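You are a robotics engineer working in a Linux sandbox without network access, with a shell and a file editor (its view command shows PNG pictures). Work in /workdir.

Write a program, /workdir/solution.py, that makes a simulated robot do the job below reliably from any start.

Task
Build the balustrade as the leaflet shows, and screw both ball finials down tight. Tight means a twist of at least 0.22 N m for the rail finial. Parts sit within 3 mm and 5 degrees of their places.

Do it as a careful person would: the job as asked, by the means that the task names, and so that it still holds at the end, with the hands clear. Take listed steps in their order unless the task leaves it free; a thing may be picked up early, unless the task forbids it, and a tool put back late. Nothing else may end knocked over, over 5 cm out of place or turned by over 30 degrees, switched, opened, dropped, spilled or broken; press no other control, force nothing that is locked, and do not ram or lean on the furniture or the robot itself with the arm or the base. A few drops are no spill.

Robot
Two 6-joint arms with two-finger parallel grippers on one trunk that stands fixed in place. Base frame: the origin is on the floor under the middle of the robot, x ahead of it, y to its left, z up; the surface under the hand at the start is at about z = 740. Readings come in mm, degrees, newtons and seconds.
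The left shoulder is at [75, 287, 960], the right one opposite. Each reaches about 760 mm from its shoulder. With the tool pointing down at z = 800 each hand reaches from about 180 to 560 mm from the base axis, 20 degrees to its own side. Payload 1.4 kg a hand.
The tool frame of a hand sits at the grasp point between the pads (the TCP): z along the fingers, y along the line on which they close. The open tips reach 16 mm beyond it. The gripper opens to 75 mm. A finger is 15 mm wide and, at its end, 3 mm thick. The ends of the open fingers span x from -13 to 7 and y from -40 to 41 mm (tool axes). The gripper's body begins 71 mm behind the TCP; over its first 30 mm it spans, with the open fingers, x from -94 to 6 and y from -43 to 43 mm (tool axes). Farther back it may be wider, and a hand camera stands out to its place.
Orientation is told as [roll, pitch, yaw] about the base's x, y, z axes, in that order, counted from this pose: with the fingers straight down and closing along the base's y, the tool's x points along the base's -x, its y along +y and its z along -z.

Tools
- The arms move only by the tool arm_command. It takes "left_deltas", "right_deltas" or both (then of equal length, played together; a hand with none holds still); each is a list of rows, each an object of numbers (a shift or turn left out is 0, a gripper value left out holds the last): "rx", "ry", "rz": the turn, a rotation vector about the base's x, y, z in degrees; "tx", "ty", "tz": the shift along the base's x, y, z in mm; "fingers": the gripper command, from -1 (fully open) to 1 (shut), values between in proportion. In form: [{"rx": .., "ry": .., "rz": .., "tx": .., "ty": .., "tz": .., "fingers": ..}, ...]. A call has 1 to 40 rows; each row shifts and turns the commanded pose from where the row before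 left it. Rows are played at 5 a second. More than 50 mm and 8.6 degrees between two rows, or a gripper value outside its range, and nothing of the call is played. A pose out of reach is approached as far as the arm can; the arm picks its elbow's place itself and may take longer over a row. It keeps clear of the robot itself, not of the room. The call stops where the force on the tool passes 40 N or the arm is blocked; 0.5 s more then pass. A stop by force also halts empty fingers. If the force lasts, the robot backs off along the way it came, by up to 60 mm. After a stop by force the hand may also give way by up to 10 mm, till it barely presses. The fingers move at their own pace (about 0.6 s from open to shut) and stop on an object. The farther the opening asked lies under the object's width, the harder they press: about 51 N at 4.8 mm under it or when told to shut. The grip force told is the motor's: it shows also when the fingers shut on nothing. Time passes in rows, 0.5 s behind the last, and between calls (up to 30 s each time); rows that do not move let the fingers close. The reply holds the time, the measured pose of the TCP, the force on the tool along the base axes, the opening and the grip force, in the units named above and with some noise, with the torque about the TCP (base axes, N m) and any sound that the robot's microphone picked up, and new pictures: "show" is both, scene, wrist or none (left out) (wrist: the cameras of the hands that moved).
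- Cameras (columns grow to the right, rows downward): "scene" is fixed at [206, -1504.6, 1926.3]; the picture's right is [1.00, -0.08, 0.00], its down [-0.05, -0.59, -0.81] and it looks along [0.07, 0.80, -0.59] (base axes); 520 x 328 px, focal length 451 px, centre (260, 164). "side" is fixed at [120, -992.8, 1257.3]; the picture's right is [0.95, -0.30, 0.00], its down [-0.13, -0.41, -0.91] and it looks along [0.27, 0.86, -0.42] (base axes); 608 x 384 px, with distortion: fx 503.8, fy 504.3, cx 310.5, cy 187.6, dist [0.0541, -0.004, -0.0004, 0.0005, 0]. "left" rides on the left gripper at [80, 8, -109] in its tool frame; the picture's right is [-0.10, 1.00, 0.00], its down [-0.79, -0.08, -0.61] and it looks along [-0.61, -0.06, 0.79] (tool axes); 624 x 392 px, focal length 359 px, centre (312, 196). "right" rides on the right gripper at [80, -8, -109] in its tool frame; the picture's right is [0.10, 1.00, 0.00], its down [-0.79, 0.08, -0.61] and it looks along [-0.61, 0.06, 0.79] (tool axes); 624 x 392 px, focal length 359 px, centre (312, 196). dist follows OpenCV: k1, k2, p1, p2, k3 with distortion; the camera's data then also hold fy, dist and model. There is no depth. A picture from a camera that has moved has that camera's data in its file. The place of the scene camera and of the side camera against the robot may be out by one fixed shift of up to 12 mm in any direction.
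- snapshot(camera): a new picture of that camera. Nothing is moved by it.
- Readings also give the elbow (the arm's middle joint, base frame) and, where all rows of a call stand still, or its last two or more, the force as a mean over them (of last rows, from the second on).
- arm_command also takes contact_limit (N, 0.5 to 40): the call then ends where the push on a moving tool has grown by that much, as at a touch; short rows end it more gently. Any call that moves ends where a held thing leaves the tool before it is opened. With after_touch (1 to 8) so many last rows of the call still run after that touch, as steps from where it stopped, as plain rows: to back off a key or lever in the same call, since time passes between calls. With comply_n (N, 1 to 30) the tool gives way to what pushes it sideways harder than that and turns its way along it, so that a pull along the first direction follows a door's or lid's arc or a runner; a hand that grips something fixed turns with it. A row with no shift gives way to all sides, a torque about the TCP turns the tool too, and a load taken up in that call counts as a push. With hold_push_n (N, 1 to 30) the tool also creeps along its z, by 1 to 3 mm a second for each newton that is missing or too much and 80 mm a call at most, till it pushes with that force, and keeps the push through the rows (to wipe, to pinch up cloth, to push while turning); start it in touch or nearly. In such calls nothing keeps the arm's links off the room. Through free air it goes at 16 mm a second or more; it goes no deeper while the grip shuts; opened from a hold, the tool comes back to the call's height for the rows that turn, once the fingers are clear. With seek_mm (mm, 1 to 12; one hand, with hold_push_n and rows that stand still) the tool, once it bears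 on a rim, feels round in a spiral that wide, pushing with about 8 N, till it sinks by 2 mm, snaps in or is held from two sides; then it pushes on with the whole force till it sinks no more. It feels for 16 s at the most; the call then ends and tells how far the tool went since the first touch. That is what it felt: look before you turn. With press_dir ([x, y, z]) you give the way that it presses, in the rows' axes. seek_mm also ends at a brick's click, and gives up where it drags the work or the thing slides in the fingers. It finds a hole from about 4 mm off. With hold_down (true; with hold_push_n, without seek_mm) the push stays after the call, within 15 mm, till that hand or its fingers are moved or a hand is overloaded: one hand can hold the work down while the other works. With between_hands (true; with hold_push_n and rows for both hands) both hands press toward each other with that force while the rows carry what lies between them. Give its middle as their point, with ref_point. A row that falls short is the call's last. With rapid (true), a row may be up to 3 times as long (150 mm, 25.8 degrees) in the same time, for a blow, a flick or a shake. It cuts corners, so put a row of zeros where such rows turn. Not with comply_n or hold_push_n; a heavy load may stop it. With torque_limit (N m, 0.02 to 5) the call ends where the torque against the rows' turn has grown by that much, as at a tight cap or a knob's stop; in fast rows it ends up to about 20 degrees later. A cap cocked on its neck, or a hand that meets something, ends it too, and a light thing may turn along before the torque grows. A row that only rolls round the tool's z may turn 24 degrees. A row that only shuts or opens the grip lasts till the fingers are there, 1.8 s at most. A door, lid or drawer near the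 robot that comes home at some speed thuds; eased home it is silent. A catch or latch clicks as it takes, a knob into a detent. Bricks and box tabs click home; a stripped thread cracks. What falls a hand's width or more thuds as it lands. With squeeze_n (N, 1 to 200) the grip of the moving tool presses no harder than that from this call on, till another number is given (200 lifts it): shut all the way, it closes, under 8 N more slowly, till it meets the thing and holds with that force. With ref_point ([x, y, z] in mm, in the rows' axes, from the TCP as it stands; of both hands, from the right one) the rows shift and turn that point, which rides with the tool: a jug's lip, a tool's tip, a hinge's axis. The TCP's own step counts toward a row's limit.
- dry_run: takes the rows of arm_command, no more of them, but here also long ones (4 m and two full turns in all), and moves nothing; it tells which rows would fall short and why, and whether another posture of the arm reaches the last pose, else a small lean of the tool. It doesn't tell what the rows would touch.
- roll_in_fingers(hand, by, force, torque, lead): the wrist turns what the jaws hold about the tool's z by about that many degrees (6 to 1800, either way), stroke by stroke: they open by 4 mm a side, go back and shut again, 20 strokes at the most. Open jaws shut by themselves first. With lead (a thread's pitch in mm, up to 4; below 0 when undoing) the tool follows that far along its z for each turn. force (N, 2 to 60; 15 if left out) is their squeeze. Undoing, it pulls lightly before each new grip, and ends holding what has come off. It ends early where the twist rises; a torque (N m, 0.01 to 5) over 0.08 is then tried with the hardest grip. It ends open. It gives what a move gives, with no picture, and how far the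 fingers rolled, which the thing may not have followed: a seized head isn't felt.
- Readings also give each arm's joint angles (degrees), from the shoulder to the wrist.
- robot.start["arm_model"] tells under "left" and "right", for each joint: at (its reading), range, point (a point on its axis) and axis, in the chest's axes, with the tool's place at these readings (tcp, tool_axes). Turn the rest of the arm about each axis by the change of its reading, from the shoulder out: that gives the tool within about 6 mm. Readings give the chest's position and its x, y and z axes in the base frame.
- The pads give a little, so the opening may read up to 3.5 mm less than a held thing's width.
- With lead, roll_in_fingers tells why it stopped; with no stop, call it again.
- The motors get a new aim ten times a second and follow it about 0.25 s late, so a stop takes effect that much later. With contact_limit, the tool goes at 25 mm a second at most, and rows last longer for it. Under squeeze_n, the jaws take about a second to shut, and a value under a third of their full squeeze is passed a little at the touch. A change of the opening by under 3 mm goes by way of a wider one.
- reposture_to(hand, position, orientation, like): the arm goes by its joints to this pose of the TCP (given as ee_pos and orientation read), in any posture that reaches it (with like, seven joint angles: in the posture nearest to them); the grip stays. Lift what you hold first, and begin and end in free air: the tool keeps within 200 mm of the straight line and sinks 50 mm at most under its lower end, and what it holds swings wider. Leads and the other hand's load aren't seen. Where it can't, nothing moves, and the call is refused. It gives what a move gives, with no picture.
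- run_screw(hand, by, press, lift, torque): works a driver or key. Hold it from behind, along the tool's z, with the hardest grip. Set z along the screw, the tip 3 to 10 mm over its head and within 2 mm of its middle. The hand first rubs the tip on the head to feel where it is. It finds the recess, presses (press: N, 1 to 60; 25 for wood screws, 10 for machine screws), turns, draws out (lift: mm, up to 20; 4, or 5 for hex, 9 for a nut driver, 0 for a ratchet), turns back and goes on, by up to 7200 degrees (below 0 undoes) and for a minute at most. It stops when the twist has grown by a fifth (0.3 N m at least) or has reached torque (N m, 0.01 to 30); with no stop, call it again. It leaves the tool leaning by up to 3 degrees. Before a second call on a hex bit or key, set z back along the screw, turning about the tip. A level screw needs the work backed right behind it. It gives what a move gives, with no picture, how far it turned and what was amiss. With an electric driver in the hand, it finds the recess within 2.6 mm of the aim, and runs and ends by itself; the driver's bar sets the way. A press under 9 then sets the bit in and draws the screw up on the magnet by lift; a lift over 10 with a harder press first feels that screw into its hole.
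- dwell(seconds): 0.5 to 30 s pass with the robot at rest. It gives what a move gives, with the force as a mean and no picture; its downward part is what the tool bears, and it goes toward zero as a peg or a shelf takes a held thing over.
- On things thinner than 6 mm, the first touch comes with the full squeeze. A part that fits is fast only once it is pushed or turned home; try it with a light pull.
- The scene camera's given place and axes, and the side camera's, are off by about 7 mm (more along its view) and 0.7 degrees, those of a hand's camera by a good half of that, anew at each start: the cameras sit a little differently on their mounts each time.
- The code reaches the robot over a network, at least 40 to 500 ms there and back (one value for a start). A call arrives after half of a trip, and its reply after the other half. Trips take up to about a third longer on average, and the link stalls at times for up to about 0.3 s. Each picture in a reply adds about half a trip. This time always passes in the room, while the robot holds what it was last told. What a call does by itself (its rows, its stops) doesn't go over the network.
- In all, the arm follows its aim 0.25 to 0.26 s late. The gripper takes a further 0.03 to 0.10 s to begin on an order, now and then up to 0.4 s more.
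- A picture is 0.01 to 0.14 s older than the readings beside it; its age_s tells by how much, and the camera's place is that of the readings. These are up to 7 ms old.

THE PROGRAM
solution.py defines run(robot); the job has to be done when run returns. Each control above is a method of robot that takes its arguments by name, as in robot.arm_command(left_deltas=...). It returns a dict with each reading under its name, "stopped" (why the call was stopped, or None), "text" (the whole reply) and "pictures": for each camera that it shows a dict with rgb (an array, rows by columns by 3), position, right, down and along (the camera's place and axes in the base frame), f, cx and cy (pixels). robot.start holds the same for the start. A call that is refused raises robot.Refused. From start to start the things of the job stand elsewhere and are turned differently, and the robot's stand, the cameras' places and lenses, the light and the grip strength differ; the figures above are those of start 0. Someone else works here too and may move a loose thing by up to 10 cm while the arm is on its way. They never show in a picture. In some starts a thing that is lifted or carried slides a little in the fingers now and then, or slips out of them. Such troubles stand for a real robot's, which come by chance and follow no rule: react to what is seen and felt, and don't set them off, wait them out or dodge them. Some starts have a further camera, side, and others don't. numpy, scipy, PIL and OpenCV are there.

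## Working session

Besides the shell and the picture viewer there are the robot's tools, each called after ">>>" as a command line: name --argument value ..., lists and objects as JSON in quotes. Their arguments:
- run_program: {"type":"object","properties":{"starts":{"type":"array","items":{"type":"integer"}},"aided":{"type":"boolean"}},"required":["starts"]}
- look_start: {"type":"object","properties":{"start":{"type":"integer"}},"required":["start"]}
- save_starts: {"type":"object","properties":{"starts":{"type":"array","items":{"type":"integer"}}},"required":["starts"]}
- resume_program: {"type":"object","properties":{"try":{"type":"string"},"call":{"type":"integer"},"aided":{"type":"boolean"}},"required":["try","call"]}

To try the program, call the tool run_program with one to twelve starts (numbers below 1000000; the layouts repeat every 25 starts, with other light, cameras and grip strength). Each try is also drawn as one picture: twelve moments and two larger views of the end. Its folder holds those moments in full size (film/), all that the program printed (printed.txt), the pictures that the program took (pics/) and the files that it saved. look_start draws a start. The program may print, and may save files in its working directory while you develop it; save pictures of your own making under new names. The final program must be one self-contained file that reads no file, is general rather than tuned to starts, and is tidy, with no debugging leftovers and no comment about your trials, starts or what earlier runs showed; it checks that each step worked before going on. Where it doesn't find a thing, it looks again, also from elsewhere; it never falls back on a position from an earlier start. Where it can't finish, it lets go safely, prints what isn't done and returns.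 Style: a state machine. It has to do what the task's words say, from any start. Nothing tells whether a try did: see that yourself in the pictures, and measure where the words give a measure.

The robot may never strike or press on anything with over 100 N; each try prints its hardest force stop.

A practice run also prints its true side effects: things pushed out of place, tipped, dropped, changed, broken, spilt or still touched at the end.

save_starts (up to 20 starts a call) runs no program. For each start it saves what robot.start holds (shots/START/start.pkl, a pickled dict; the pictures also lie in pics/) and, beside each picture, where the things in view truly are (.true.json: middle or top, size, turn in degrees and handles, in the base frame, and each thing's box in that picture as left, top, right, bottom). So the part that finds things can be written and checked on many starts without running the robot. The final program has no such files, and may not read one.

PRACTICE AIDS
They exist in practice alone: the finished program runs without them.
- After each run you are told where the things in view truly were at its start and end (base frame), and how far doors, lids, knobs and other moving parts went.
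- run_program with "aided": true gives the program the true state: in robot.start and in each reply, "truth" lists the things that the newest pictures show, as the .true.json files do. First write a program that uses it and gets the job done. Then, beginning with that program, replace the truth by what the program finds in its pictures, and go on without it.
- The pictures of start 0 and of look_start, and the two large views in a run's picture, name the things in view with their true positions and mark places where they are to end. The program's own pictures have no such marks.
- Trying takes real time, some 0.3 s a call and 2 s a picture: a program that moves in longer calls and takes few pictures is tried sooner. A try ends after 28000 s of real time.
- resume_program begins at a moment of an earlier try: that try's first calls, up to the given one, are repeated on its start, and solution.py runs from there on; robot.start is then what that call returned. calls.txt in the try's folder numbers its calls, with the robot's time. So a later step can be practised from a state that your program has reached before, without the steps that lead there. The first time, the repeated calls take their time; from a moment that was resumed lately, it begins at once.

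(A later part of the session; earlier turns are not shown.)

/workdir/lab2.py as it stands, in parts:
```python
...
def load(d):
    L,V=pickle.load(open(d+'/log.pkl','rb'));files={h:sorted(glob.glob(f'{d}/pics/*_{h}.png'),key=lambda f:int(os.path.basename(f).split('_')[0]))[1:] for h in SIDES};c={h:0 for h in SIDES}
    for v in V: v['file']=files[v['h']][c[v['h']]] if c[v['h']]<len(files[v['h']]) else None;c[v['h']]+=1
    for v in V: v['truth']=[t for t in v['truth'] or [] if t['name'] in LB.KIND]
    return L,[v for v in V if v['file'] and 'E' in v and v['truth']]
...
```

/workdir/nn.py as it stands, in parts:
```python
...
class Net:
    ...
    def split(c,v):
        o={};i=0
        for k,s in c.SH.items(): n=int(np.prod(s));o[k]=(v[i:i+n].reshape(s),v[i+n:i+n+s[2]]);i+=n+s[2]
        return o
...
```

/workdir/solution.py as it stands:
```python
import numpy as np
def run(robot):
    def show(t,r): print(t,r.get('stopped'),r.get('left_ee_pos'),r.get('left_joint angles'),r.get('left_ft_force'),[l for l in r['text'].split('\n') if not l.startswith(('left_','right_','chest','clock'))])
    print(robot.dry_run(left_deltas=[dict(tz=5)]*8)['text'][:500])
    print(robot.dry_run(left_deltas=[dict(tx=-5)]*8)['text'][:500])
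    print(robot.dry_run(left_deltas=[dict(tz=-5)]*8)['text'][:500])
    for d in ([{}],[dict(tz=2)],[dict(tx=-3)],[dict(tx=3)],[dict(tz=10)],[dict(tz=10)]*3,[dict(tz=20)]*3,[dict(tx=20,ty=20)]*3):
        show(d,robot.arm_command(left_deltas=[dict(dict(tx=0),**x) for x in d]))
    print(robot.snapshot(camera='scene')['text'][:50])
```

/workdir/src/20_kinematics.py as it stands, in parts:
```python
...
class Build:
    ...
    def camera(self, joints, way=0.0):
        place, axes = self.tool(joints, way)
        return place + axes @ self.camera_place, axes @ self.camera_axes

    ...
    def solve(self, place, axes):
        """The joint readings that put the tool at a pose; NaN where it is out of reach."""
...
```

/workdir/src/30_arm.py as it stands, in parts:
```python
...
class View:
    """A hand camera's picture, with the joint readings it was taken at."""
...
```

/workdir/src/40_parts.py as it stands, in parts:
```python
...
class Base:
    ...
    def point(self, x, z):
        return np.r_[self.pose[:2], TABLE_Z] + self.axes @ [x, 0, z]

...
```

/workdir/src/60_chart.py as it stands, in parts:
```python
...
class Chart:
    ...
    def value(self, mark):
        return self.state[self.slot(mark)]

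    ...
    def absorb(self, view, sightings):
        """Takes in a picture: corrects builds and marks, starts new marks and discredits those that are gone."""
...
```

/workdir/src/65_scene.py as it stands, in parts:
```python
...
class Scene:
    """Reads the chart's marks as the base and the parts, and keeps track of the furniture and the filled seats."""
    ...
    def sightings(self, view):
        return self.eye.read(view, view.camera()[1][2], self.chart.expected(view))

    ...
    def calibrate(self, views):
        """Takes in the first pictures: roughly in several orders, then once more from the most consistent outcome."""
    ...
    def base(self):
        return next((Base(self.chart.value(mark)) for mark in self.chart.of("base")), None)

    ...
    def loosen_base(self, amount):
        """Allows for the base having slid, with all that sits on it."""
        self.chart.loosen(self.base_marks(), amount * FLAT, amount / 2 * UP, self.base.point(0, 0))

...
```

```bash
cd /workdir && cat > mont.py <<'E'
import sys,glob,json,cv2,numpy as np,os
d,lo,hi=sys.argv[1],int(sys.argv[2]),int(sys.argv[3]);step=int(sys.argv[4]) if len(sys.argv)>4 else 1
T={int(l.split()[0]):(float(l.split()[1]),l.split()[3]) for l in open(d+'/calls.txt')}
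fs=sorted((int(os.path.basename(f).split('_')[0]),f) for f in glob.glob(d+'/pics/*.png'));fs=[x for x in fs if lo<=x[0]<=hi][::step][:30];ims=[]
for n,f in fs:
    j=json.load(open(f[:-3]+'json'));im=cv2.resize(cv2.imread(f),(312,196),interpolation=cv2.INTER_AREA)
    cv2.putText(im,f"{n} {f.split('_')[-1][0]} {T.get(n,(0,))[0]:.0f}s {np.round(j['position']).astype(int)}",(2,12),0,.42,(0,255,255),1);ims.append(im)
while len(ims)%5: ims.append(0*ims[0])
cv2.imwrite('v/t.png',np.vstack([np.hstack(ims[i:i+5]) for i in range(0,len(ims),5)]))
E
python3 mont.py runs/029_start470 520 960; awk '$1>=520 && $1<=960 {printf "%s%s", ($3=="s" && $4=="reposture_to")?"R":".", ($1%20==0)?"["$1"]":""}' runs/029_start470/calls.txt
```

```text
.[520]....................[540].RR............RR...[560].....RR.............[580]...RR........RR.....[600]...........RR.......[620].RR.................[640]....................[660]....................[680]....................[700]....................[720]....................[740]....................[760]....................[780]....................[800]....................[820].....RR.............[840].........RR.........[860]RR..........RR......[880]...RR..........RR...[900]....RR.............R[920]R..................R[940]R..........RR.......[960]
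```

View /workdir/v/t.png

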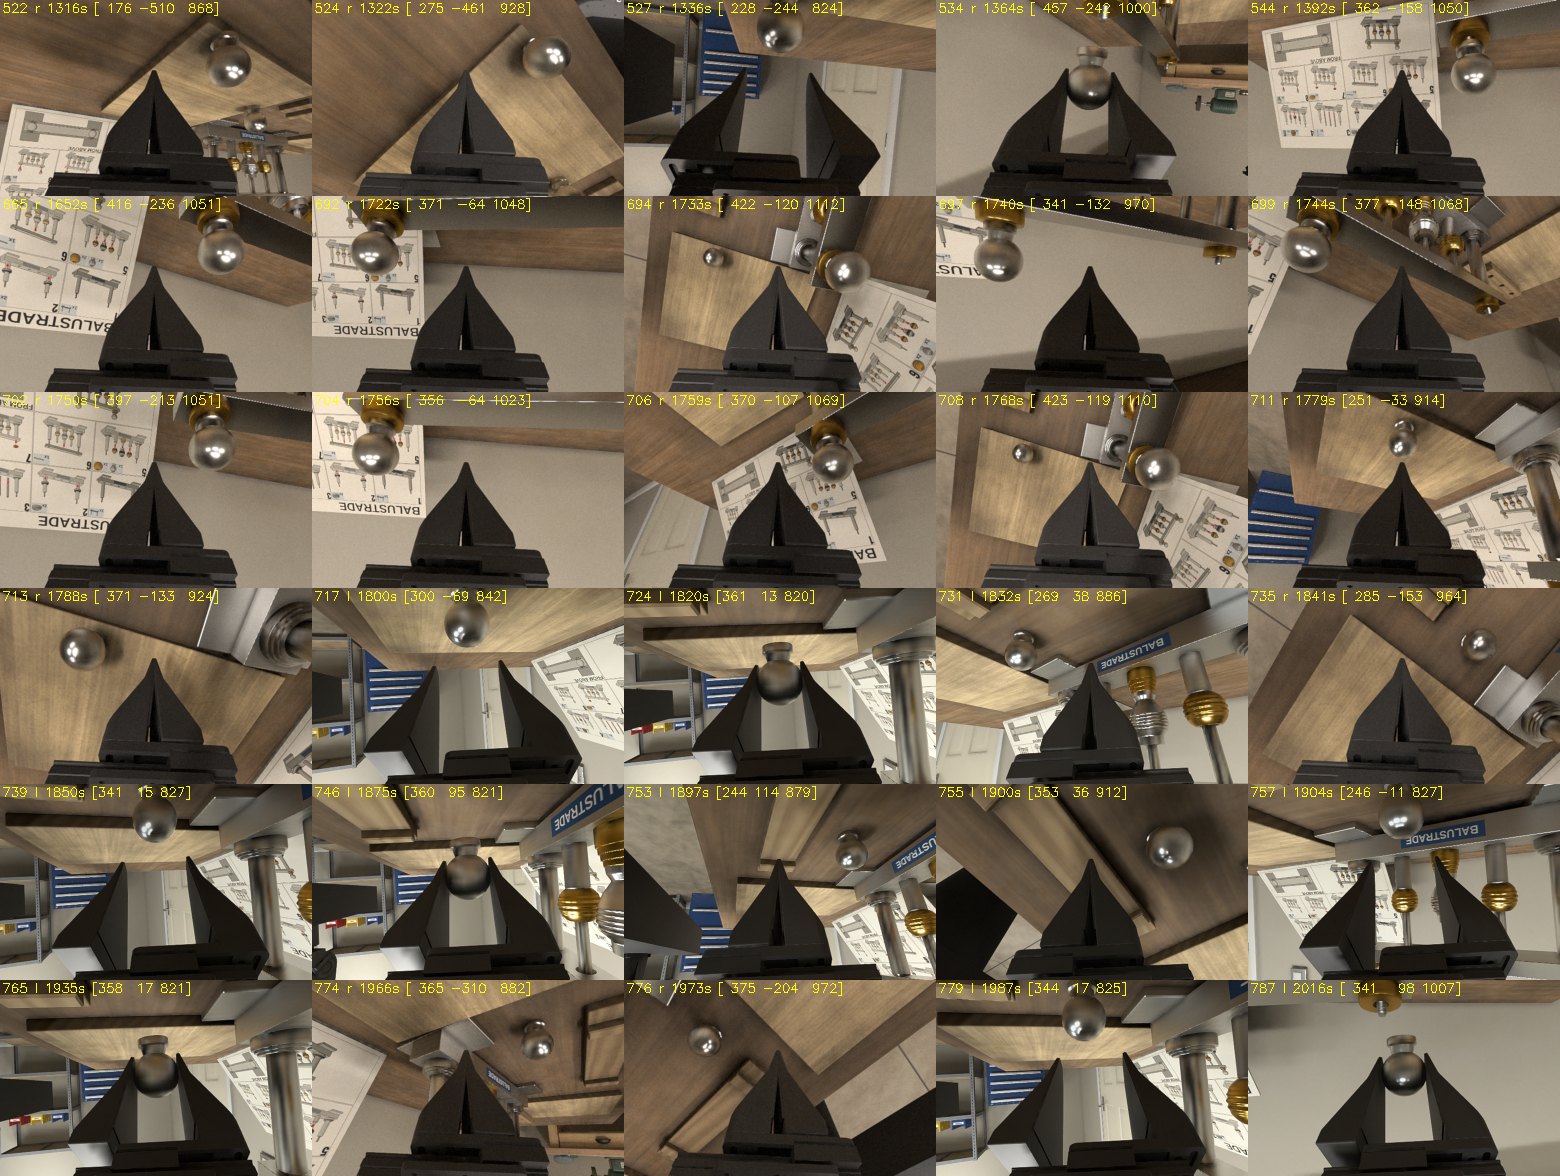

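```bash
cd /workdir && for d in runs/029_start* runs/028_start* runs/027_start*; do echo $d $(stat -c %z $d/solution.py | cut -c12-19) $(stat -c %z $d/film.png | cut -c12-19) $(stat -c %z $d/printed.txt | cut -c12-19) $(tail -1 $d/calls.txt) $(stat -c %y $d/dev.txt 2>/dev/null| cut -c12-19); done; python3 mont.py runs/029_start470 787 1010
```

```text
runs/029_start459 14:51:37 15:36:37 15:35:29 692 1739.7 s arm_command
runs/029_start460 14:52:26 15:44:03 15:42:47 731 1978.8 s arm_command
runs/029_start461 14:51:38 15:36:17 15:35:08 682 1761.8 s arm_command
runs/029_start462 14:51:39 15:46:14 15:44:45 715 1982.8 s arm_command
runs/029_start463 14:52:26 15:39:07 15:37:59 695 1736.6 s arm_command
runs/029_start464 14:52:21 15:20:07 15:19:03 525 1338.6 s arm_command
runs/029_start465 14:50:57 15:34:00 15:32:40 605 1526.2 s arm_command
runs/029_start466 14:50:58 15:48:01 15:46:30 719 1912.1 s arm_command
runs/029_start467 14:50:58 15:42:09 15:40:50 632 1908.9 s arm_command
runs/029_start468 14:50:54 15:47:54 15:46:16 786 2090.1 s arm_command
runs/029_start469 14:52:22 15:42:36 15:41:19 724 1874.0 s arm_command
runs/029_start470 14:51:39 16:40:20 16:38:00 1158 2924.5 s arm_command
runs/028_start414 13:32:07 14:20:08 14:18:38 777 1957.8 s arm_command 14:18:33
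runs/028_start418 13:32:00 14:16:45 14:15:34 740 1823.3 s arm_command 14:15:28
runs/028_start421 13:31:17 14:25:35 14:24:13 900 2285.2 s arm_command 14:24:07
runs/028_start424 13:32:05 14:18:07 14:17:00 688 1963.0 s arm_command 14:16:53
runs/028_start425 13:30:35 14:05:52 14:05:14 594 1477.6 s arm_command 14:05:09
runs/028_start426 13:32:04 14:19:21 14:18:11 675 1820.5 s arm_command 14:18:04
runs/028_start427 13:31:18 14:10:29 14:09:38 597 1554.1 s arm_command 14:09:32
runs/028_start428 13:30:34 14:13:44 14:12:44 641 1754.8 s arm_command 14:12:40
runs/028_start430 13:30:36 14:18:05 14:17:00 669 1956.2 s arm_command 14:16:52
runs/028_start432 13:31:19 13:48:04 13:47:24 344 843.9 s arm_command 13:47:24
runs/028_start433 13:30:35 13:51:09 13:50:17 421 1068.7 s arm_command 13:50:17
runs/028_start458 13:31:21 14:31:32 14:30:08 1009 2665.1 s arm_command 14:30:02
runs/027_start375 12:37:09 12:46:23 12:45:51 182 407.4 s arm_command 12:45:51
runs/027_start376 12:37:07 12:47:40 12:47:06 198 472.0 s arm_command 12:46:29
runs/027_start377 12:37:42 12:47:09 12:46:36 175 433.0 s arm_command 12:46:36
runs/027_start378 12:37:49 12:47:56 12:47:22 189 454.1 s arm_command 12:46:43
runs/027_start380 12:38:27 12:49:01 12:48:38 201 474.4 s arm_command 12:48:08
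runs/027_start382 12:38:32 12:47:48 12:47:25 187 426.5 s arm_command 12:47:25
runs/027_start383 12:38:34 12:47:57 12:47:35 177 431.6 s arm_command 12:47:35
runs/027_start387 12:37:50 12:48:22 12:47:59 204 499.0 s arm_command 12:46:39
runs/027_start389 12:38:28 12:45:23 12:45:02 133 327.8 s arm_command 12:45:02
runs/027_start392 12:37:08 12:50:54 12:50:28 243 620.0 s arm_command 12:49:18
runs/027_start396 12:37:09 12:48:33 12:48:11 201 550.0 s arm_command 12:46:57
runs/027_start408 12:37:44 12:47:53 12:47:27 189 487.6 s arm_command 12:46:33
```

View /workdir/v/t.png

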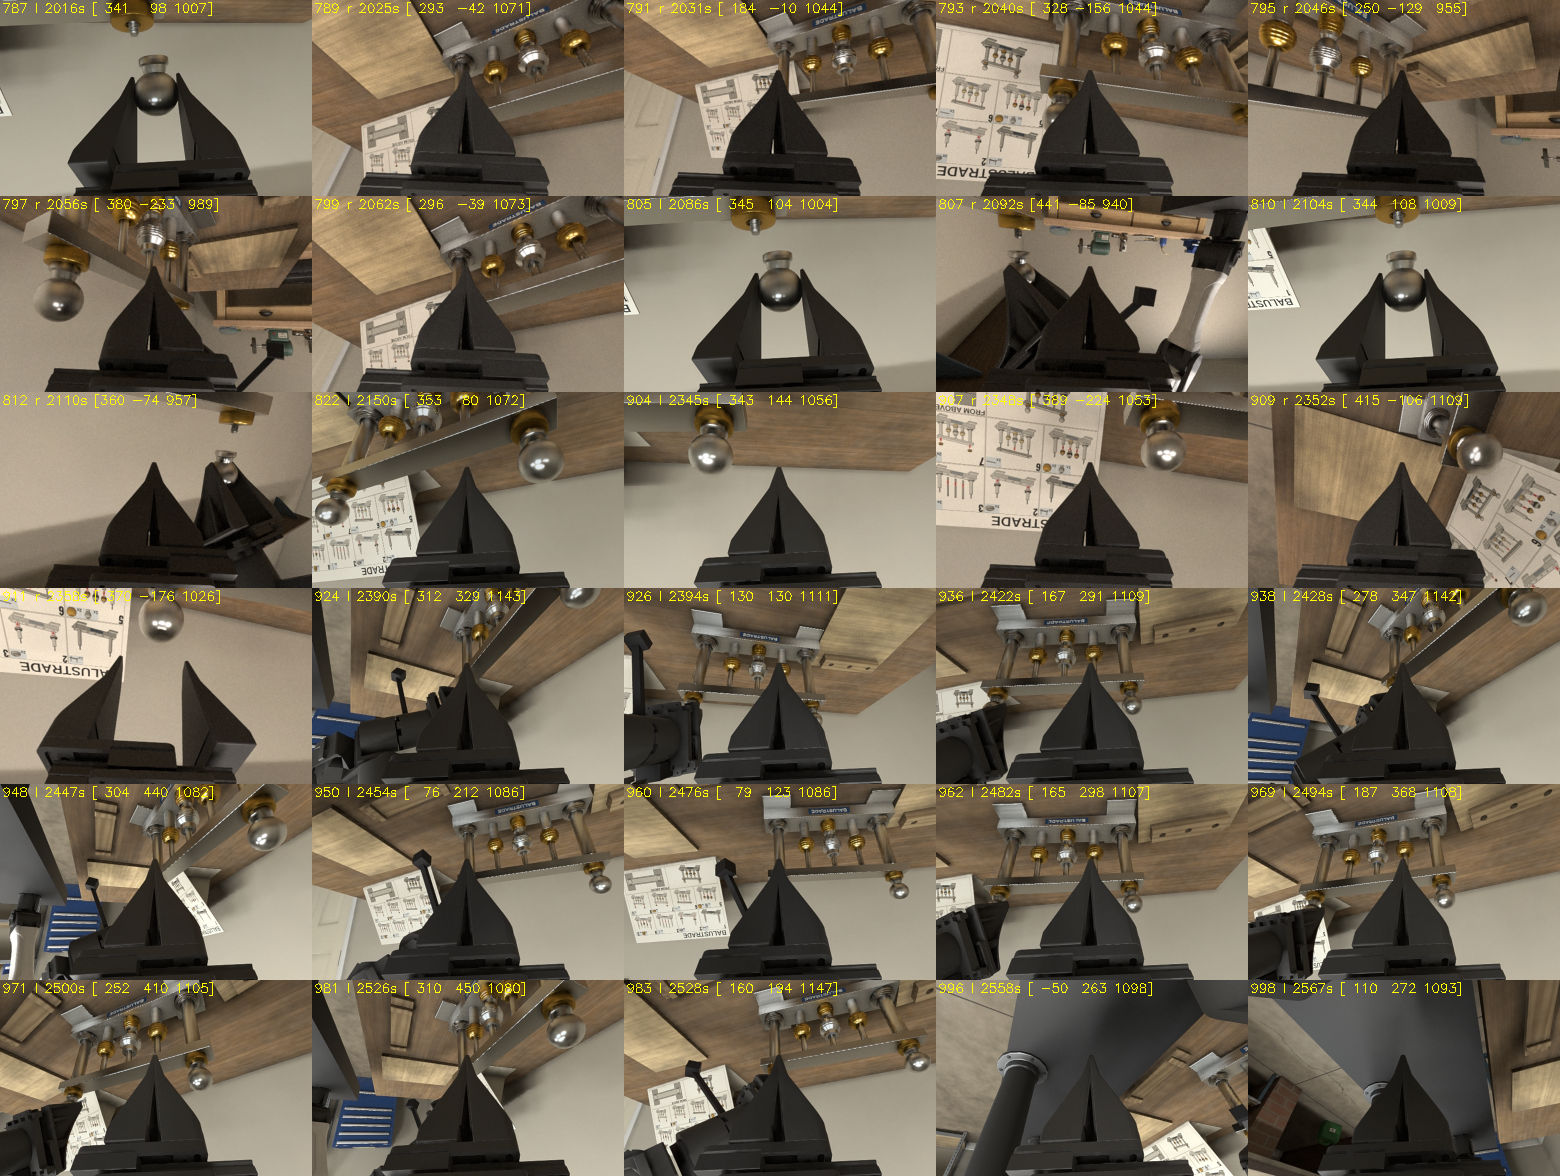

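```bash
cd /workdir && ls runs/029_start470/pics/*.png | sed 's/.*\///;s/_\(.\).*/\1/' | sort -n | tr '\n' ' '; echo; awk '$1>=525 && $1<=700 {printf "%s:%.1f%s ", $1, $2-p, ($4=="reposture_to")?"R":""} {p=$2}' runs/029_start470/calls.txt; echo; cat lib.py | head -40; cat src/50_eye.py | sed -n 1,186p | grep -v '^\s*$' | tail -110
```

```text
000l 000r 000s 000s 008l 011l 013l 016l 019l 021l 024l 026l 029l 033r 036r 038r 041r 044r 046r 049r 051r 054r 059l 062l 067r 076r 084r 087r 101r 105l 107l 112r 131l 133l 136l 138l 140l 148l 164r 168l 170l 172l 180l 194l 197l 199l 206l 209r 218l 221l 223l 229l 232r 244l 246l 248l 257l 259r 271l 273l 275l 277l 288l 303l 305l 307l 314l 329l 333r 335r 342r 357r 359r 361r 363r 371r 385r 387r 390r 398r 410r 412r 415r 422r 435r 439l 442r 445l 452l 455r 457r 471l 473l 477r 479r 488r 496r 498r 500r 509r 519l 522r 524r 527r 534r 544r 665r 692r 694r 697r 699r 702r 704r 706r 708r 711r 713r 717l 724l 731l 735r 739l 746l 753l 755l 757l 765l 774r 776r 779l 787l 789r 791r 793r 795r 797r 799r 805l 807r 810l 812r 822l 904l 907r 909r 911r 924l 926l 936l 938l 948l 950l 960l 962l 969l 971l 981l 983l 996l 998l 1005l 1007l 1017l 1019l 1029l 1031l 1041l 1043l 1052l 1054l 1065l 1067l 1076l 1078l 1086l 1088l 1097l 1099l 1107l 1109l 1117l 1119l 1126l 1128l 1138l 1140l 1156l 1158l 1166l 1168l 1187l 1189l 1198l 1200l 1212l 1214l 1225l 1227l 
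525:8.0 526:1.5 527:4.9 528:1.6 529:8.1 530:1.5 531:4.9 532:1.5 533:8.5 534:1.5 535:4.9 536:1.1 537:8.4 538:1.5 539:4.9 540:1.7 541:3.0 542:0.9R 543:0.9R 544:1.4 545:2.1 546:1.2 547:2.7 548:1.5 549:1.6 550:1.1 551:7.6 552:1.5 553:4.9 554:1.6 555:1.5 556:1.0R 557:0.9R 558:1.5 559:1.5 560:1.1 561:2.6 562:1.5 563:1.6 564:1.0 565:1.7 566:0.9R 567:0.9R 568:1.5 569:1.5 570:1.6 571:2.7 572:1.5 573:1.6 574:1.1 575:9.1 576:1.5 577:4.9 578:1.0 579:8.1 580:1.5 581:4.9 582:1.0 583:2.9 584:0.9R 585:0.9R 586:1.5 587:1.7 588:1.1 589:2.6 590:1.5 591:1.6 592:1.1 593:1.7 594:0.9R 595:0.9R 596:1.5 597:1.5 598:1.0 599:2.7 600:1.5 601:1.5 602:1.0 603:3.4 604:0.9 605:2.3 606:4.1 607:2.5 608:5.1 609:5.0 610:1.1 611:1.3 612:0.9R 613:0.9R 614:1.4 615:1.3 616:1.6 617:2.6 618:1.5 619:1.5 620:1.1 621:1.2 622:0.9R 623:0.8R 624:1.5 625:0.9 626:1.1 627:2.7 628:1.5 629:1.5 630:4.4 631:0.9 632:4.8 633:1.0 634:5.8 635:1.0 636:3.5 637:0.9 638:2.7 639:2.5 640:0.8 641:3.5 642:0.9 643:3.3 644:0.9 645:3.1 646:0.9 647:2.7 648:2.9 649:0.9 650:3.1 651:0.9 652:9.7 653:8.8 654:0.9 655:0.9 656:1.4 657:2.5 658:2.9 659:1.6 660:2.1 661:1.9 662:0.9 663:2.9 664:2.7 665:1.7 666:1.5 667:1.5 668:3.4 669:0.9 670:7.5 671:4.8 672:0.8 673:9.2 674:9.1 675:0.9 676:0.8 677:1.5 678:2.5 679:2.7 680:1.1 681:2.1 682:1.9 683:0.8 684:2.8 685:2.5 686:1.6 687:1.5 688:1.5 689:1.9 690:0.9 691:3.5 692:0.9 693:10.0 694:0.9 695:1.5 696:2.5 697:2.7 698:2.7 699:1.1 700:1.9 
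"""the solution's sources, with float weights from FINDER and GAUGE"""
import os;os.environ['OPENBLAS_NUM_THREADS']='1'
import glob,pickle,sys,time,json,nn
for _f in sorted(glob.glob('/workdir/src/[1-8]*.py')): exec(compile(open(_f).read(),_f,'exec'))
np.set_printoptions(precision=2,suppress=True,linewidth=170)
def unpack_weights(name): return getattr(nn,name.title()).split(np.load(os.environ.get(name.upper(),f'/workdir/net/{name}.npy')))
    data, layers, at = lzma.decompress(base64.b85decode("".join(WEIGHTS[name].split()))), {}, 0
    while at < len(data):
        label, *shape, step = struct.unpack_from("<8s3Hf", data, at)
        biases = np.frombuffer(data, np.float32, shape[2], at + 18)
        steps = np.frombuffer(data, np.int8, np.prod(shape), at + 18 + biases.nbytes)
        layers[label.decode().strip()] = steps.reshape(shape) * np.float32(step), biases
        at += 18 + biases.nbytes + steps.nbytes
    return layers
class Net:
    def __init__(self, name):
        self.layers = unpack_weights(name)
    def layer(self, name, x, stretch=1):
        weights, bias = self.layers[name]
        if len(weights) == 1:
            return x @ weights[0] + bias
        _, rows, columns, _ = x.shape
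        x = np.pad(x, ((0, 0), (stretch, stretch), (stretch, stretch), (0, 0)))
        return sum((x[:, tap // 3 * stretch:, tap % 3 * stretch:][:, :rows, :columns] @ weights[tap]
                    for tap in range(9)), bias)
    def rectified(self, name, x, stretch=1):
        return self.layer(name, np.maximum(x, 0), stretch)
    def block(self, name, x, stretch=1):
        return x + self.rectified(name + "2", self.rectified(name + "1", x, stretch), stretch)
class Finder(Net):
    """For each cell of 4 x 4 pixels: what it shows, and the middle and size of the thing that it belongs to."""
    def __call__(self, picture):
        fine = self.block("a", self.layer("stem", encode(picture[None], 4)))
        middle = self.block("b", self.layer("down1", fold(fine)))
        coarse = self.block("d", self.block("c", self.layer("down2", fold(middle))), 2)
        middle = self.block("e", middle + unfold(self.layer("up2", coarse)))
        answer = self.layer("out", self.block("f", fine + unfold(self.layer("up1", middle))))[0]
        return softmax(answer[..., :13]), 16 * answer[..., 13:15], 24 * np.exp(answer[..., 15])
class Gauge(Net):
    """For each crop of 48 x 48 pixels: kind, shift of the middle, blur, size and axis of the thing in it."""
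    def __call__(self, crops):
        x = self.rectified("a", self.layer("stem", encode(crops, 2)))
        x = self.block("c", self.layer("down2", fold(self.block("b", self.rectified("down1", fold(x))))))
        x = self.block("d", self.layer("gather", fold(self.rectified("down3", fold(x)), 3)))
        x = self.layer("out", x)[:, 0, 0]
        return (softmax(x[:, :13]), 0.2 * x[:, 13:15], 0.05 * np.exp(np.clip(x[:, 15], -2, 3)), 0.2 * x[:, 16],
                0.5 * x[:, 17:23][:, [[0, 3, 4], [3, 1, 5], [4, 5, 2]]], 0.5 * x[:, 23:26])
class Eye:
    """The finder proposes things; the gauge homes in on each, in crops that stand upright."""
    def __init__(self):
        self.finder, self.gauge = Finder("finder"), Gauge("gauge")
        rays = sheet_rays(sheet_grid(1))
        self.tangents = (rays[..., :2] / rays[..., 2:]).astype(np.float32)
    def candidates(self, view):
        """Rays and angular sizes of likely things. The view keeps the map of surfaces."""
        source = self.tangents * np.float32(view.focal) + view.lens()[:2, 2].astype(np.float32)
        odds, shifts, sizes = self.finder(cv2.remap(view.rgb, source, None, cv2.INTER_LINEAR))
        rays = unit(np.dstack([*np.meshgrid(*(np.arange(n // 4) for n in view.rgb.shape[1::-1])),
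                               np.ones(np.array(view.rgb.shape[:2]) // 4)]) @ np.linalg.inv(view.lens(4)).T)
        cells = (2 * SHEET_FOCAL * rays[..., :2] / (1 + rays[..., 2:]) + np.array(SHEET[::-1]) / 2) / 4 - 0.5
        view.surfaces = cv2.remap(odds, cells.astype(np.float32), None, cv2.INTER_LINEAR,
                                  borderMode=cv2.BORDER_REPLICATE)[..., :len(SURFACES)]
        shares = odds[..., len(SURFACES):].sum(2)
        voters = shares > 0.3
        spots, sizes, shares = (sheet_grid(4) + shifts)[voters], sizes[voters], shares[voters]
        groups, found = cKDTree(spots).query_ball_point(spots, 2 + 0.35 * sizes), []
        free = np.ones(len(spots), bool)
        for first in np.argsort([-shares[group].sum() for group in groups]):
            group = groups[first]
            if free[first] and shares[group].sum() > 1 + sizes[first] ** 2 / 400:
                spot, size = np.average(spots[group], 0, shares[group]), np.median(sizes[group])
                free &= norm(spots - spot) > 0.7 * size
                ray = sheet_rays(spot)
                found.append((ray, size * (1 + ray[2]) / (2 * SHEET_FOCAL)))
        return found[:40]
    def measure(self, view, rays, sizes, up, mirror):
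        """One pass of the gauge; all that it tells is turned into the camera's axes."""
        right = unit(np.cross(1e-4 * EX - up, rays))
        frames = np.stack([mirror * right, np.cross(rays, right), rays], 2)
        crops = []
        for frame, pitch in zip(frames, sizes / 34):
            warp = view.lens() @ frame @ [[pitch, 0, -47.5 * pitch], [0, pitch, -47.5 * pitch], [0, 0, 1]]
            crop = cv2.warpPerspective(view.rgb, warp, (96, 96), flags=cv2.WARP_INVERSE_MAP | cv2.INTER_LINEAR)
            crops.append(cv2.GaussianBlur(cv2.resize(crop, (48, 48), interpolation=cv2.INTER_AREA), (3, 3), 0.4))
        odds, shifts, blurs, growth, spreads, tops = self.gauge(np.array(crops))
        rays = unit(apply(frames, np.c_[shifts * sizes[:, None], np.ones(len(rays))]))
        sizes = sizes * np.exp(np.clip(growth, -0.5, 0.5))
        return rays, sizes, odds, blurs, frames @ spreads @ inverse(frames), apply(frames, tops)
    def read(self, view, up, expected=()):
        """The sightings in a view; `expected` adds candidates where things are thought to be."""
        candidates = self.candidates(view) + list(expected)
        if not candidates:
            return []
        rays, sizes = map(np.array, zip(*candidates))
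        for mirror in (1, -1):
            rays, sizes, odds, *_ = self.measure(view, rays, sizes, up, mirror)
            keep = []
            for i in np.argsort(odds[:, 0]):
                if odds[i, 0] < 0.9 and all(norm(rays[keep] - rays[i]) > 0.15 * sizes[i]):
                    keep.append(i)
            if not keep:
                return []
            rays, sizes = rays[keep], sizes[keep]
        passes = [self.measure(view, rays, sizes, up, mirror) for mirror in (1, -1)]
        found = []
        for before, ray, size, odds, blur, spread, top in zip(rays, *(np.mean(pair, 0) for pair in zip(*passes))):
            kind = list(SPANS)[odds[1:].argmax()]
            blur = np.hypot(blur, norm(ray - before) / size / 2)
            axis = np.linalg.eigh(spread)[1][:, 2]
            quality = odds[1:].max() * min(1.0, 0.07 / blur) * min(1.0, size * view.focal / 12)
            found.append(Sighting(kind, unit(ray), SPANS[kind] / size, blur,
                                  axis * np.copysign(1, axis @ top), abs(axis @ top), quality))
        found.sort(key=lambda sighting: -sighting.quality)
        return [s for i, s in enumerate(found) if s.quality > 0.3 and view.shows(s.ray, -5) and not any(
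            norm(s.ray - better.ray) * s.distance < (0.6 if better.kind == s.kind else 0.2) * SPANS[s.kind]
            for better in found[:i])]
```

```bash
cd /workdir && cat > rp.py <<'E'
"""rp.py run lo hi : replays a clean run's pictures through the chart"""
from lib import *
def load(d):
    class R: start=pickle.load(open('/workdir/shots/0/start.pkl','rb'))
    arms=[Arm(R,n) for n in SIDES];arms[0].other,arms[1].other=arms[1],arms[0];V=[]
    for n,f in sorted((int(os.path.basename(f).split('_')[0]),f) for f in glob.glob(d+'/pics/*.png')):
        if n==0: continue
        h=f.split('_')[-1][:-4];j=json.load(open(f[:-3]+'json'));b=IDEAL[h];C=np.array([j['right'],j['down'],j['along']]).T
        A=Rotation.from_matrix(C@b.camera_axes.T).as_matrix();q=b.solve(np.array(j['position'])-A@b.camera_place,A)
        V.append((n,View(arms[h=='right'],cv2.imread(f)[...,::-1].copy(),j['f'],q,np.zeros(6))))
    return arms,V
if __name__=='__main__':
    arms,V=load(sys.argv[1]);sc=Scene(arms);sc.calibrate([v for n,v in V[:18]]);lo,hi=int(sys.argv[2]),int(sys.argv[3])
    for s in sc.seats: s.tried=True
    for n,v in V[18:]:
        if n>hi: break
        if n%3==0: sc.loosen_base(.7)
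        S=sc.sightings(v);p,a=v.camera()
        if n>=lo: print(n,v.arm.name[0],' | '.join(f"{s.kind} {(p+a@s.ray*s.distance).round()} q{s.quality:.1f}" for s in S if (p+a@s.ray*s.distance)[2]>900 or s.kind in BASE_KINDS))
        sc.chart.absorb(v,S)
        if n>=lo: print('     base',sc.base.pose,'post',sc.base.point(-125,0)[:2],sc.base.point(125,0)[:2],[(sc.chart.value(m).round(),round(m.credit,1)) for m in sc.chart.of('finial')])
E
time python3 rp.py runs/029_start470 519 822
```

```text
519 l stud [489. 124. 939.] q1.0 | collar [474. 124. 932.] q1.0
     base [500.36   2.34 -88.36] post [496.78 127.29] [ 503.94 -122.61] [(array([ 256., -384.,  778.]), 3.0), (array([ 341., -201.,  778.]), 3.0), (array([ 504., -239.,  831.]), np.float32(0.8))]
522 r shoulder [451.  84. 907.] q0.8
     base [500.21   2.55 -88.02] post [495.89 127.47] [ 504.52 -122.38] [(array([ 256., -384.,  778.]), 3.0), (array([ 341., -201.,  778.]), 3.0), (array([ 504., -239.,  831.]), np.float32(0.8))]
524 r 
     base [500.2    2.55 -88.03] post [495.9  127.47] [ 504.51 -122.38] [(array([ 256., -384.,  778.]), 3.0), (array([ 341., -201.,  778.]), 3.0), (array([ 504., -239.,  831.]), np.float32(0.8))]
527 r 
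     base [500.22   2.54 -88.02] post [495.9  127.47] [ 504.54 -122.38] [(array([ 256., -384.,  778.]), 3.0), (array([ 341., -201.,  778.]), 3.0), (array([ 504., -239.,  831.]), np.float32(0.8))]
534 r stud [ 504. -120.  948.] q1.0 | finial [ 510. -120.  993.] q1.0 | collar [471. 126. 934.] q1.0 | collar [ 506. -115.  931.] q1.0
     base [500.15   3.08 -88.12] post [496.05 128.01] [ 504.26 -121.86] [(array([ 256., -384.,  778.]), 3.0), (array([ 341., -201.,  778.]), 3.0), (array([ 510., -121.,  994.]), np.float32(1.0)), (array([ 504., -239.,  831.]), np.float32(0.8))]
544 r collar [ 505. -124.  934.] q1.0 | finial [ 505. -125.  968.] q1.0
     base [499.96   2.09 -88.13] post [495.88 127.03] [ 504.05 -122.84] [(array([ 256., -384.,  778.]), 3.0), (array([ 341., -201.,  778.]), 3.0), (array([ 510., -121.,  993.]), np.float32(1.0)), (array([ 505., -123.,  969.]), np.float32(1.0)), (array([ 504., -239.,  831.]), np.float32(0.8))]
665 r collar [ 497. -137.  936.] q1.0 | finial [ 498. -137.  964.] q1.0
     base [499.98   2.14 -88.13] post [495.89 127.08] [ 504.06 -122.79] [(array([ 256., -384.,  778.]), 3.0), (array([ 341., -201.,  778.]), 3.0), (array([ 510., -121.,  993.]), np.float32(1.0)), (array([ 498., -138.,  965.]), np.float32(1.0)), (array([ 504., -239.,  831.]), np.float32(0.8)), (array([ 505., -123.,  969.]), np.float32(0.0))]
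692 r collar [ 505. -140.  931.] q1.0 | finial [ 498. -136.  967.] q1.0
     base [499.99   2.15 -88.12] post [495.89 127.09] [ 504.09 -122.78] [(array([ 256., -384.,  778.]), 3.0), (array([ 341., -201.,  778.]), 3.0), (array([ 499., -138.,  965.]), np.float32(2.0)), (array([ 510., -121.,  993.]), np.float32(1.0)), (array([ 504., -239.,  831.]), np.float32(0.8))]
694 r finial [ 496. -140.  972.] q1.0 | collar [ 494. -141.  963.] q0.4
     base [499.99   2.1  -88.1 ] post [495.84 127.03] [ 504.13 -122.83] [(array([ 341., -201.,  778.]), 3.0), (array([ 499., -139.,  966.]), np.float32(3.0)), (array([ 256., -384.,  778.]), np.float64(2.2)), (array([ 504., -239.,  831.]), np.float32(0.8))]
697 r stud [479. 115. 948.] q1.0 | collar [475. 106. 935.] q1.0 | collar [ 505. -138.  934.] q1.0 | finial [ 500. -139.  963.] q1.0
     base [496.06   2.19 -86.2 ] post [487.78 126.92] [ 504.33 -122.53] [(array([ 499., -139.,  965.]), 3.0), (array([ 341., -201.,  778.]), 3.0), (array([ 256., -384.,  778.]), np.float64(2.2)), (array([ 504., -239.,  831.]), np.float32(0.8))]
699 r stud [477. 100. 954.] q1.0 | collar [ 502. -141.  935.] q1.0 | collar [480. 105. 937.] q1.0 | finial [ 504. -141.  962.] q1.0 | hole [482.  -8. 924.] q0.6
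     base [496.41   2.18 -86.37] post [488.49 126.93] [ 504.33 -122.57] [(array([ 499., -140.,  965.]), 3.0), (array([ 341., -201.,  778.]), 3.0), (array([ 256., -384.,  778.]), np.float64(2.2)), (array([ 504., -239.,  831.]), np.float32(0.8))]
702 r collar [ 502. -140.  935.] q1.0 | finial [ 502. -141.  964.] q1.0
     base [496.44   2.08 -86.41] post [488.63 126.83] [ 504.26 -122.68] [(array([ 500., -140.,  964.]), 3.0), (array([ 341., -201.,  778.]), 3.0), (array([ 256., -384.,  778.]), np.float64(2.2)), (array([ 504., -239.,  831.]), np.float32(0.8))]
704 r collar [ 505. -139.  930.] q1.0 | finial [ 498. -136.  963.] q1.0
     base [496.23   2.03 -86.32] post [488.22 126.77] [ 504.24 -122.71] [(array([ 501., -140.,  964.]), 3.0), (array([ 341., -201.,  778.]), 3.0), (array([ 256., -384.,  778.]), np.float64(2.2)), (array([ 504., -239.,  831.]), np.float32(0.8))]
706 r collar [ 501. -142.  937.] q1.0 | finial [ 506. -143.  963.] q1.0
     base [496.38   1.99 -86.38] post [488.5  126.74] [ 504.27 -122.76] [(array([ 501., -140.,  964.]), 3.0), (array([ 341., -201.,  778.]), 3.0), (array([ 256., -384.,  778.]), np.float64(2.2)), (array([ 504., -239.,  831.]), np.float32(0.8))]
708 r finial [ 495. -139.  973.] q1.0 | collar [ 499. -140.  942.] q0.5
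     base [496.47   1.97 -86.43] post [488.67 126.73] [ 504.26 -122.79] [(array([ 341., -201.,  778.]), 3.0), (array([ 501., -140.,  964.]), 3.0), (array([ 256., -384.,  778.]), np.float64(1.5)), (array([ 504., -239.,  831.]), np.float32(0.8))]
711 r tip [ 480. -136.  911.] q0.4
     base [496.41   1.99 -86.41] post [488.58 126.75] [ 504.24 -122.76] [(array([ 341., -201.,  778.]), 3.0), (array([ 501., -140.,  964.]), 3.0), (array([ 504., -239.,  831.]), np.float32(0.8)), (array([ 256., -384.,  778.]), np.float64(0.5))]
713 r 
     base [496.45   1.96 -86.43] post [488.66 126.71] [ 504.24 -122.8 ] [(array([ 341., -201.,  778.]), 3.0), (array([ 501., -140.,  964.]), 3.0), (array([ 504., -239.,  831.]), np.float32(0.8)), (array([ 256., -384.,  778.]), np.float64(0.5))]
717 l 
     base [496.45   1.96 -86.42] post [488.64 126.72] [ 504.25 -122.79] [(array([ 341., -201.,  778.]), 3.0), (array([ 501., -140.,  964.]), 3.0), (array([ 256., -384.,  778.]), np.float64(0.8)), (array([ 504., -239.,  831.]), np.float32(0.8))]
724 l shoulder [ 542. -190.  943.] q0.4
     base [496.4   2.  -86.4] post [488.55 126.75] [ 504.26 -122.76] [(array([ 501., -140.,  964.]), 3.0), (array([ 341., -201.,  778.]), np.float64(1.4)), (array([ 382., -122.,  805.]), np.float32(1.0)), (array([ 256., -384.,  778.]), np.float64(0.8)), (array([ 504., -239.,  831.]), np.float32(0.8))]
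731 l 
     base [496.74   2.   -86.5 ] post [489.11 126.77] [ 504.37 -122.76] [(array([ 501., -140.,  964.]), 3.0), (array([ 381., -117.,  766.]), np.float32(1.0)), (array([ 256., -384.,  778.]), np.float64(0.8)), (array([ 504., -239.,  831.]), np.float32(0.8)), (array([ 341., -201.,  778.]), np.float64(0.2))]
735 r 
     base [496.7    2.09 -86.48] post [489.02 126.85] [ 504.38 -122.68] [(array([ 501., -140.,  964.]), 3.0), (array([ 384., -119.,  763.]), np.float32(2.0)), (array([ 504., -239.,  831.]), np.float32(0.8)), (array([ 341., -201.,  778.]), np.float64(0.2))]
739 l 
     base [496.7    2.08 -86.47] post [489.01 126.84] [ 504.39 -122.68] [(array([ 501., -140.,  964.]), 3.0), (array([ 384., -119.,  763.]), np.float32(3.0)), (array([ 504., -239.,  831.]), np.float32(0.8))]
746 l tip [487. -62. 908.] q0.3
     base [493.02  -1.04 -87.44] post [487.45 123.83] [ 498.6  -125.92] [(array([ 501., -140.,  964.]), 3.0), (array([ 384., -119.,  763.]), np.float32(3.0)), (array([380., -42., 804.]), np.float32(1.0)), (array([ 504., -239.,  831.]), np.float32(0.8))]
753 l shoulder [ 466. -103.  903.] q1.0
     base [492.33  -4.58 -87.94] post [487.83 120.34] [ 496.82 -129.5 ] [(array([ 501., -140.,  964.]), 3.0), (array([ 384., -119.,  763.]), np.float64(1.8)), (array([380., -42., 804.]), np.float32(1.0)), (array([380., -39., 763.]), np.float32(1.0)), (array([ 504., -239.,  831.]), np.float32(0.8))]
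755 l 
     base [492.32  -4.63 -87.94] post [487.83 120.29] [ 496.81 -129.55] [(array([ 501., -140.,  964.]), 3.0), (array([380., -39., 763.]), np.float32(2.0)), (array([ 504., -239.,  831.]), np.float32(0.8)), (array([ 384., -119.,  763.]), np.float64(0.2))]
757 l 
     base [492.88  -7.33 -87.25] post [486.87 117.52] [ 498.88 -132.19] [(array([ 501., -140.,  964.]), 3.0), (array([381., -40., 763.]), np.float32(3.0)), (array([ 504., -239.,  831.]), np.float32(0.8)), (array([ 384., -119.,  763.]), np.float64(0.2))]
765 l shoulder [ 498. -131.  909.] q0.4
     base [492.9  -6.9 -87.2] post [486.79 117.96] [ 499.01 -131.75] [(array([ 501., -140.,  964.]), 3.0), (array([381., -40., 763.]), np.float32(3.0)), (array([ 379., -118.,  804.]), np.float32(1.0)), (array([ 504., -239.,  831.]), np.float32(0.8))]
774 r 
     base [492.25  -6.73 -87.26] post [486.26 118.12] [ 498.23 -131.59] [(array([ 500., -140.,  964.]), 3.0), (array([381., -39., 763.]), np.float64(1.8)), (array([ 382., -115.,  762.]), np.float32(1.0)), (array([ 504., -239.,  831.]), np.float32(0.8))]
776 r 
     base [492.3   -6.76 -87.24] post [486.27 118.09] [ 498.33 -131.62] [(array([ 500., -140.,  964.]), 3.0), (array([ 382., -117.,  763.]), np.float32(2.0)), (array([ 504., -239.,  831.]), np.float32(0.8)), (array([381., -39., 763.]), np.float64(0.5))]
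779 l 
     base [492.37  -6.38 -87.19] post [486.24 118.47] [ 498.5  -131.23] [(array([ 500., -139.,  964.]), 3.0), (array([ 382., -117.,  763.]), np.float32(3.0)), (array([ 504., -239.,  831.]), np.float32(0.8)), (array([381., -39., 763.]), np.float64(0.5))]
787 l finial [480. 125. 990.] q1.0 | stud [476. 111. 949.] q1.0 | collar [480. 111. 933.] q1.0
     base [490.71 -10.9  -85.42] post [480.72 113.7 ] [ 500.7 -135.5] [(array([ 501., -141.,  964.]), 3.0), (array([ 382., -117.,  763.]), np.float32(3.0)), (array([480., 127., 991.]), np.float32(1.0)), (array([ 504., -239.,  831.]), np.float32(0.8)), (array([381., -40., 763.]), np.float64(0.5))]
789 r tip [ 455. -104. 1016.] q0.4 | tip [ 467. -117.  991.] q0.4
     base [491.6  -11.87 -85.14] post [481.   112.68] [ 502.2  -136.42] [(array([ 501., -140.,  964.]), 3.0), (array([ 382., -117.,  763.]), np.float32(3.0)), (array([480., 126., 991.]), np.float32(1.0)), (array([ 504., -239.,  831.]), np.float32(0.8)), (array([381., -40., 763.]), np.float64(0.5))]
791 r 
     base [491.75 -11.97 -85.08] post [481.03 112.57] [ 502.46 -136.51] [(array([ 501., -140.,  964.]), 3.0), (array([ 382., -117.,  763.]), np.float32(3.0)), (array([480., 126., 991.]), np.float32(1.0)), (array([ 504., -239.,  831.]), np.float32(0.8)), (array([381., -40., 763.]), np.float64(0.5))]
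793 r collar [ 508. -141.  928.] q1.0 | finial [ 497. -142.  963.] q1.0 | collar [496. 132. 920.] q0.8
     base [492.56 -12.51 -85.11] post [481.89 112.04] [ 503.22 -137.05] [(array([ 501., -140.,  964.]), 3.0), (array([ 382., -117.,  763.]), np.float32(3.0)), (array([480., 126., 991.]), np.float32(1.0)), (array([ 504., -239.,  831.]), np.float32(0.8)), (array([381., -40., 763.]), np.float64(0.5))]
795 r eye [493.  58. 928.] q0.6 | eye [461. -24. 935.] q0.5
     base [492.33 -12.3  -84.83] post [481.07 112.19] [ 503.58 -136.79] [(array([ 501., -140.,  964.]), 3.0), (array([ 382., -117.,  763.]), np.float32(3.0)), (array([480., 126., 991.]), np.float32(1.0)), (array([ 504., -239.,  831.]), np.float32(0.8)), (array([381., -40., 763.]), np.float64(0.5))]
797 r collar [ 500. -144.  934.] q1.0 | finial [ 502. -142.  962.] q1.0 | collar [473.  82. 935.] q1.0 | stud [486. 130. 947.] q0.4
     base [492.24 -12.49 -84.48] post [480.21 111.93] [ 504.27 -136.91] [(array([ 502., -140.,  963.]), 3.0), (array([ 382., -117.,  763.]), np.float32(3.0)), (array([480., 126., 991.]), np.float32(1.0)), (array([ 504., -239.,  831.]), np.float32(0.8)), (array([381., -40., 763.]), np.float64(0.5))]
799 r stud [400.  -4. 886.] q0.3
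     base [492.14 -12.47 -84.55] post [480.26 111.96] [ 504.02 -136.91] [(array([ 502., -140.,  963.]), 3.0), (array([ 382., -117.,  763.]), np.float32(3.0)), (array([480., 126., 991.]), np.float32(1.0)), (array([ 504., -239.,  831.]), np.float32(0.8)), (array([381., -40., 763.]), np.float64(0.5))]
805 l finial [485. 128. 988.] q1.0 | stud [477. 111. 950.] q1.0 | collar [480. 111. 935.] q1.0
     base [492.09 -12.83 -84.47] post [480.05 111.59] [ 504.14 -137.25] [(array([ 502., -141.,  963.]), 3.0), (array([ 382., -117.,  763.]), np.float32(3.0)), (array([483., 127., 989.]), np.float32(2.0)), (array([ 504., -239.,  831.]), np.float32(0.8)), (array([381., -40., 763.]), np.float64(0.5))]
807 r finial [488. 153. 993.] q1.0 | collar [481. 107. 934.] q1.0 | stud [482. 117. 949.] q1.0
     base [492.44 -12.74 -84.64] post [480.75 111.72] [ 504.12 -137.19] [(array([ 502., -141.,  963.]), 3.0), (array([482., 127., 989.]), np.float32(3.0)), (array([ 382., -117.,  763.]), np.float32(3.0)), (array([ 504., -239.,  831.]), np.float32(0.8)), (array([381., -40., 763.]), np.float64(0.5))]
810 l finial [485. 110. 994.] q1.0 | stud [478. 109. 951.] q1.0 | collar [480. 108. 936.] q1.0
     base [492.33 -14.52 -84.5 ] post [480.35 109.9 ] [ 504.32 -138.95] [(array([ 502., -142.,  963.]), 3.0), (array([482., 127., 989.]), np.float32(3.0)), (array([ 382., -117.,  763.]), np.float32(3.0)), (array([484., 110., 993.]), np.float32(1.0)), (array([ 504., -239.,  831.]), np.float32(0.8)), (array([381., -40., 763.]), np.float64(0.5))]
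812 r finial [492. 127. 994.] q1.0 | stud [489. 129. 948.] q1.0 | collar [476. 107. 935.] q1.0
     base [491.76 -13.74 -84.24] post [479.2  110.63] [ 504.31 -138.11] [(array([ 502., -142.,  963.]), 3.0), (array([ 382., -117.,  763.]), np.float32(3.0)), (array([482., 127., 989.]), np.float64(2.1)), (array([483., 111., 992.]), np.float32(2.0)), (array([ 504., -239.,  831.]), np.float32(0.8)), (array([381., -40., 763.]), np.float64(0.5))]
822 l collar [482. 111. 933.] q1.0 | finial [ 500. -134.  965.] q1.0 | collar [ 504. -139.  932.] q1.0 | finial [479. 110. 970.] q1.0
     base [492.22 -14.03 -84.21] post [479.61 110.33] [ 504.82 -138.39] [(array([ 503., -141.,  963.]), 3.0), (array([ 382., -117.,  763.]), np.float32(3.0)), (array([482., 127., 989.]), np.float64(2.1)), (array([484., 111., 992.]), np.float32(2.0)), (array([478., 109., 971.]), np.float32(1.0)), (array([ 504., -239.,  831.]), np.float32(0.8)), (array([381., -40., 763.]), np.float64(0.5))]
real	0m18.076s
user	0m17.243s
sys	0m0.721s
```

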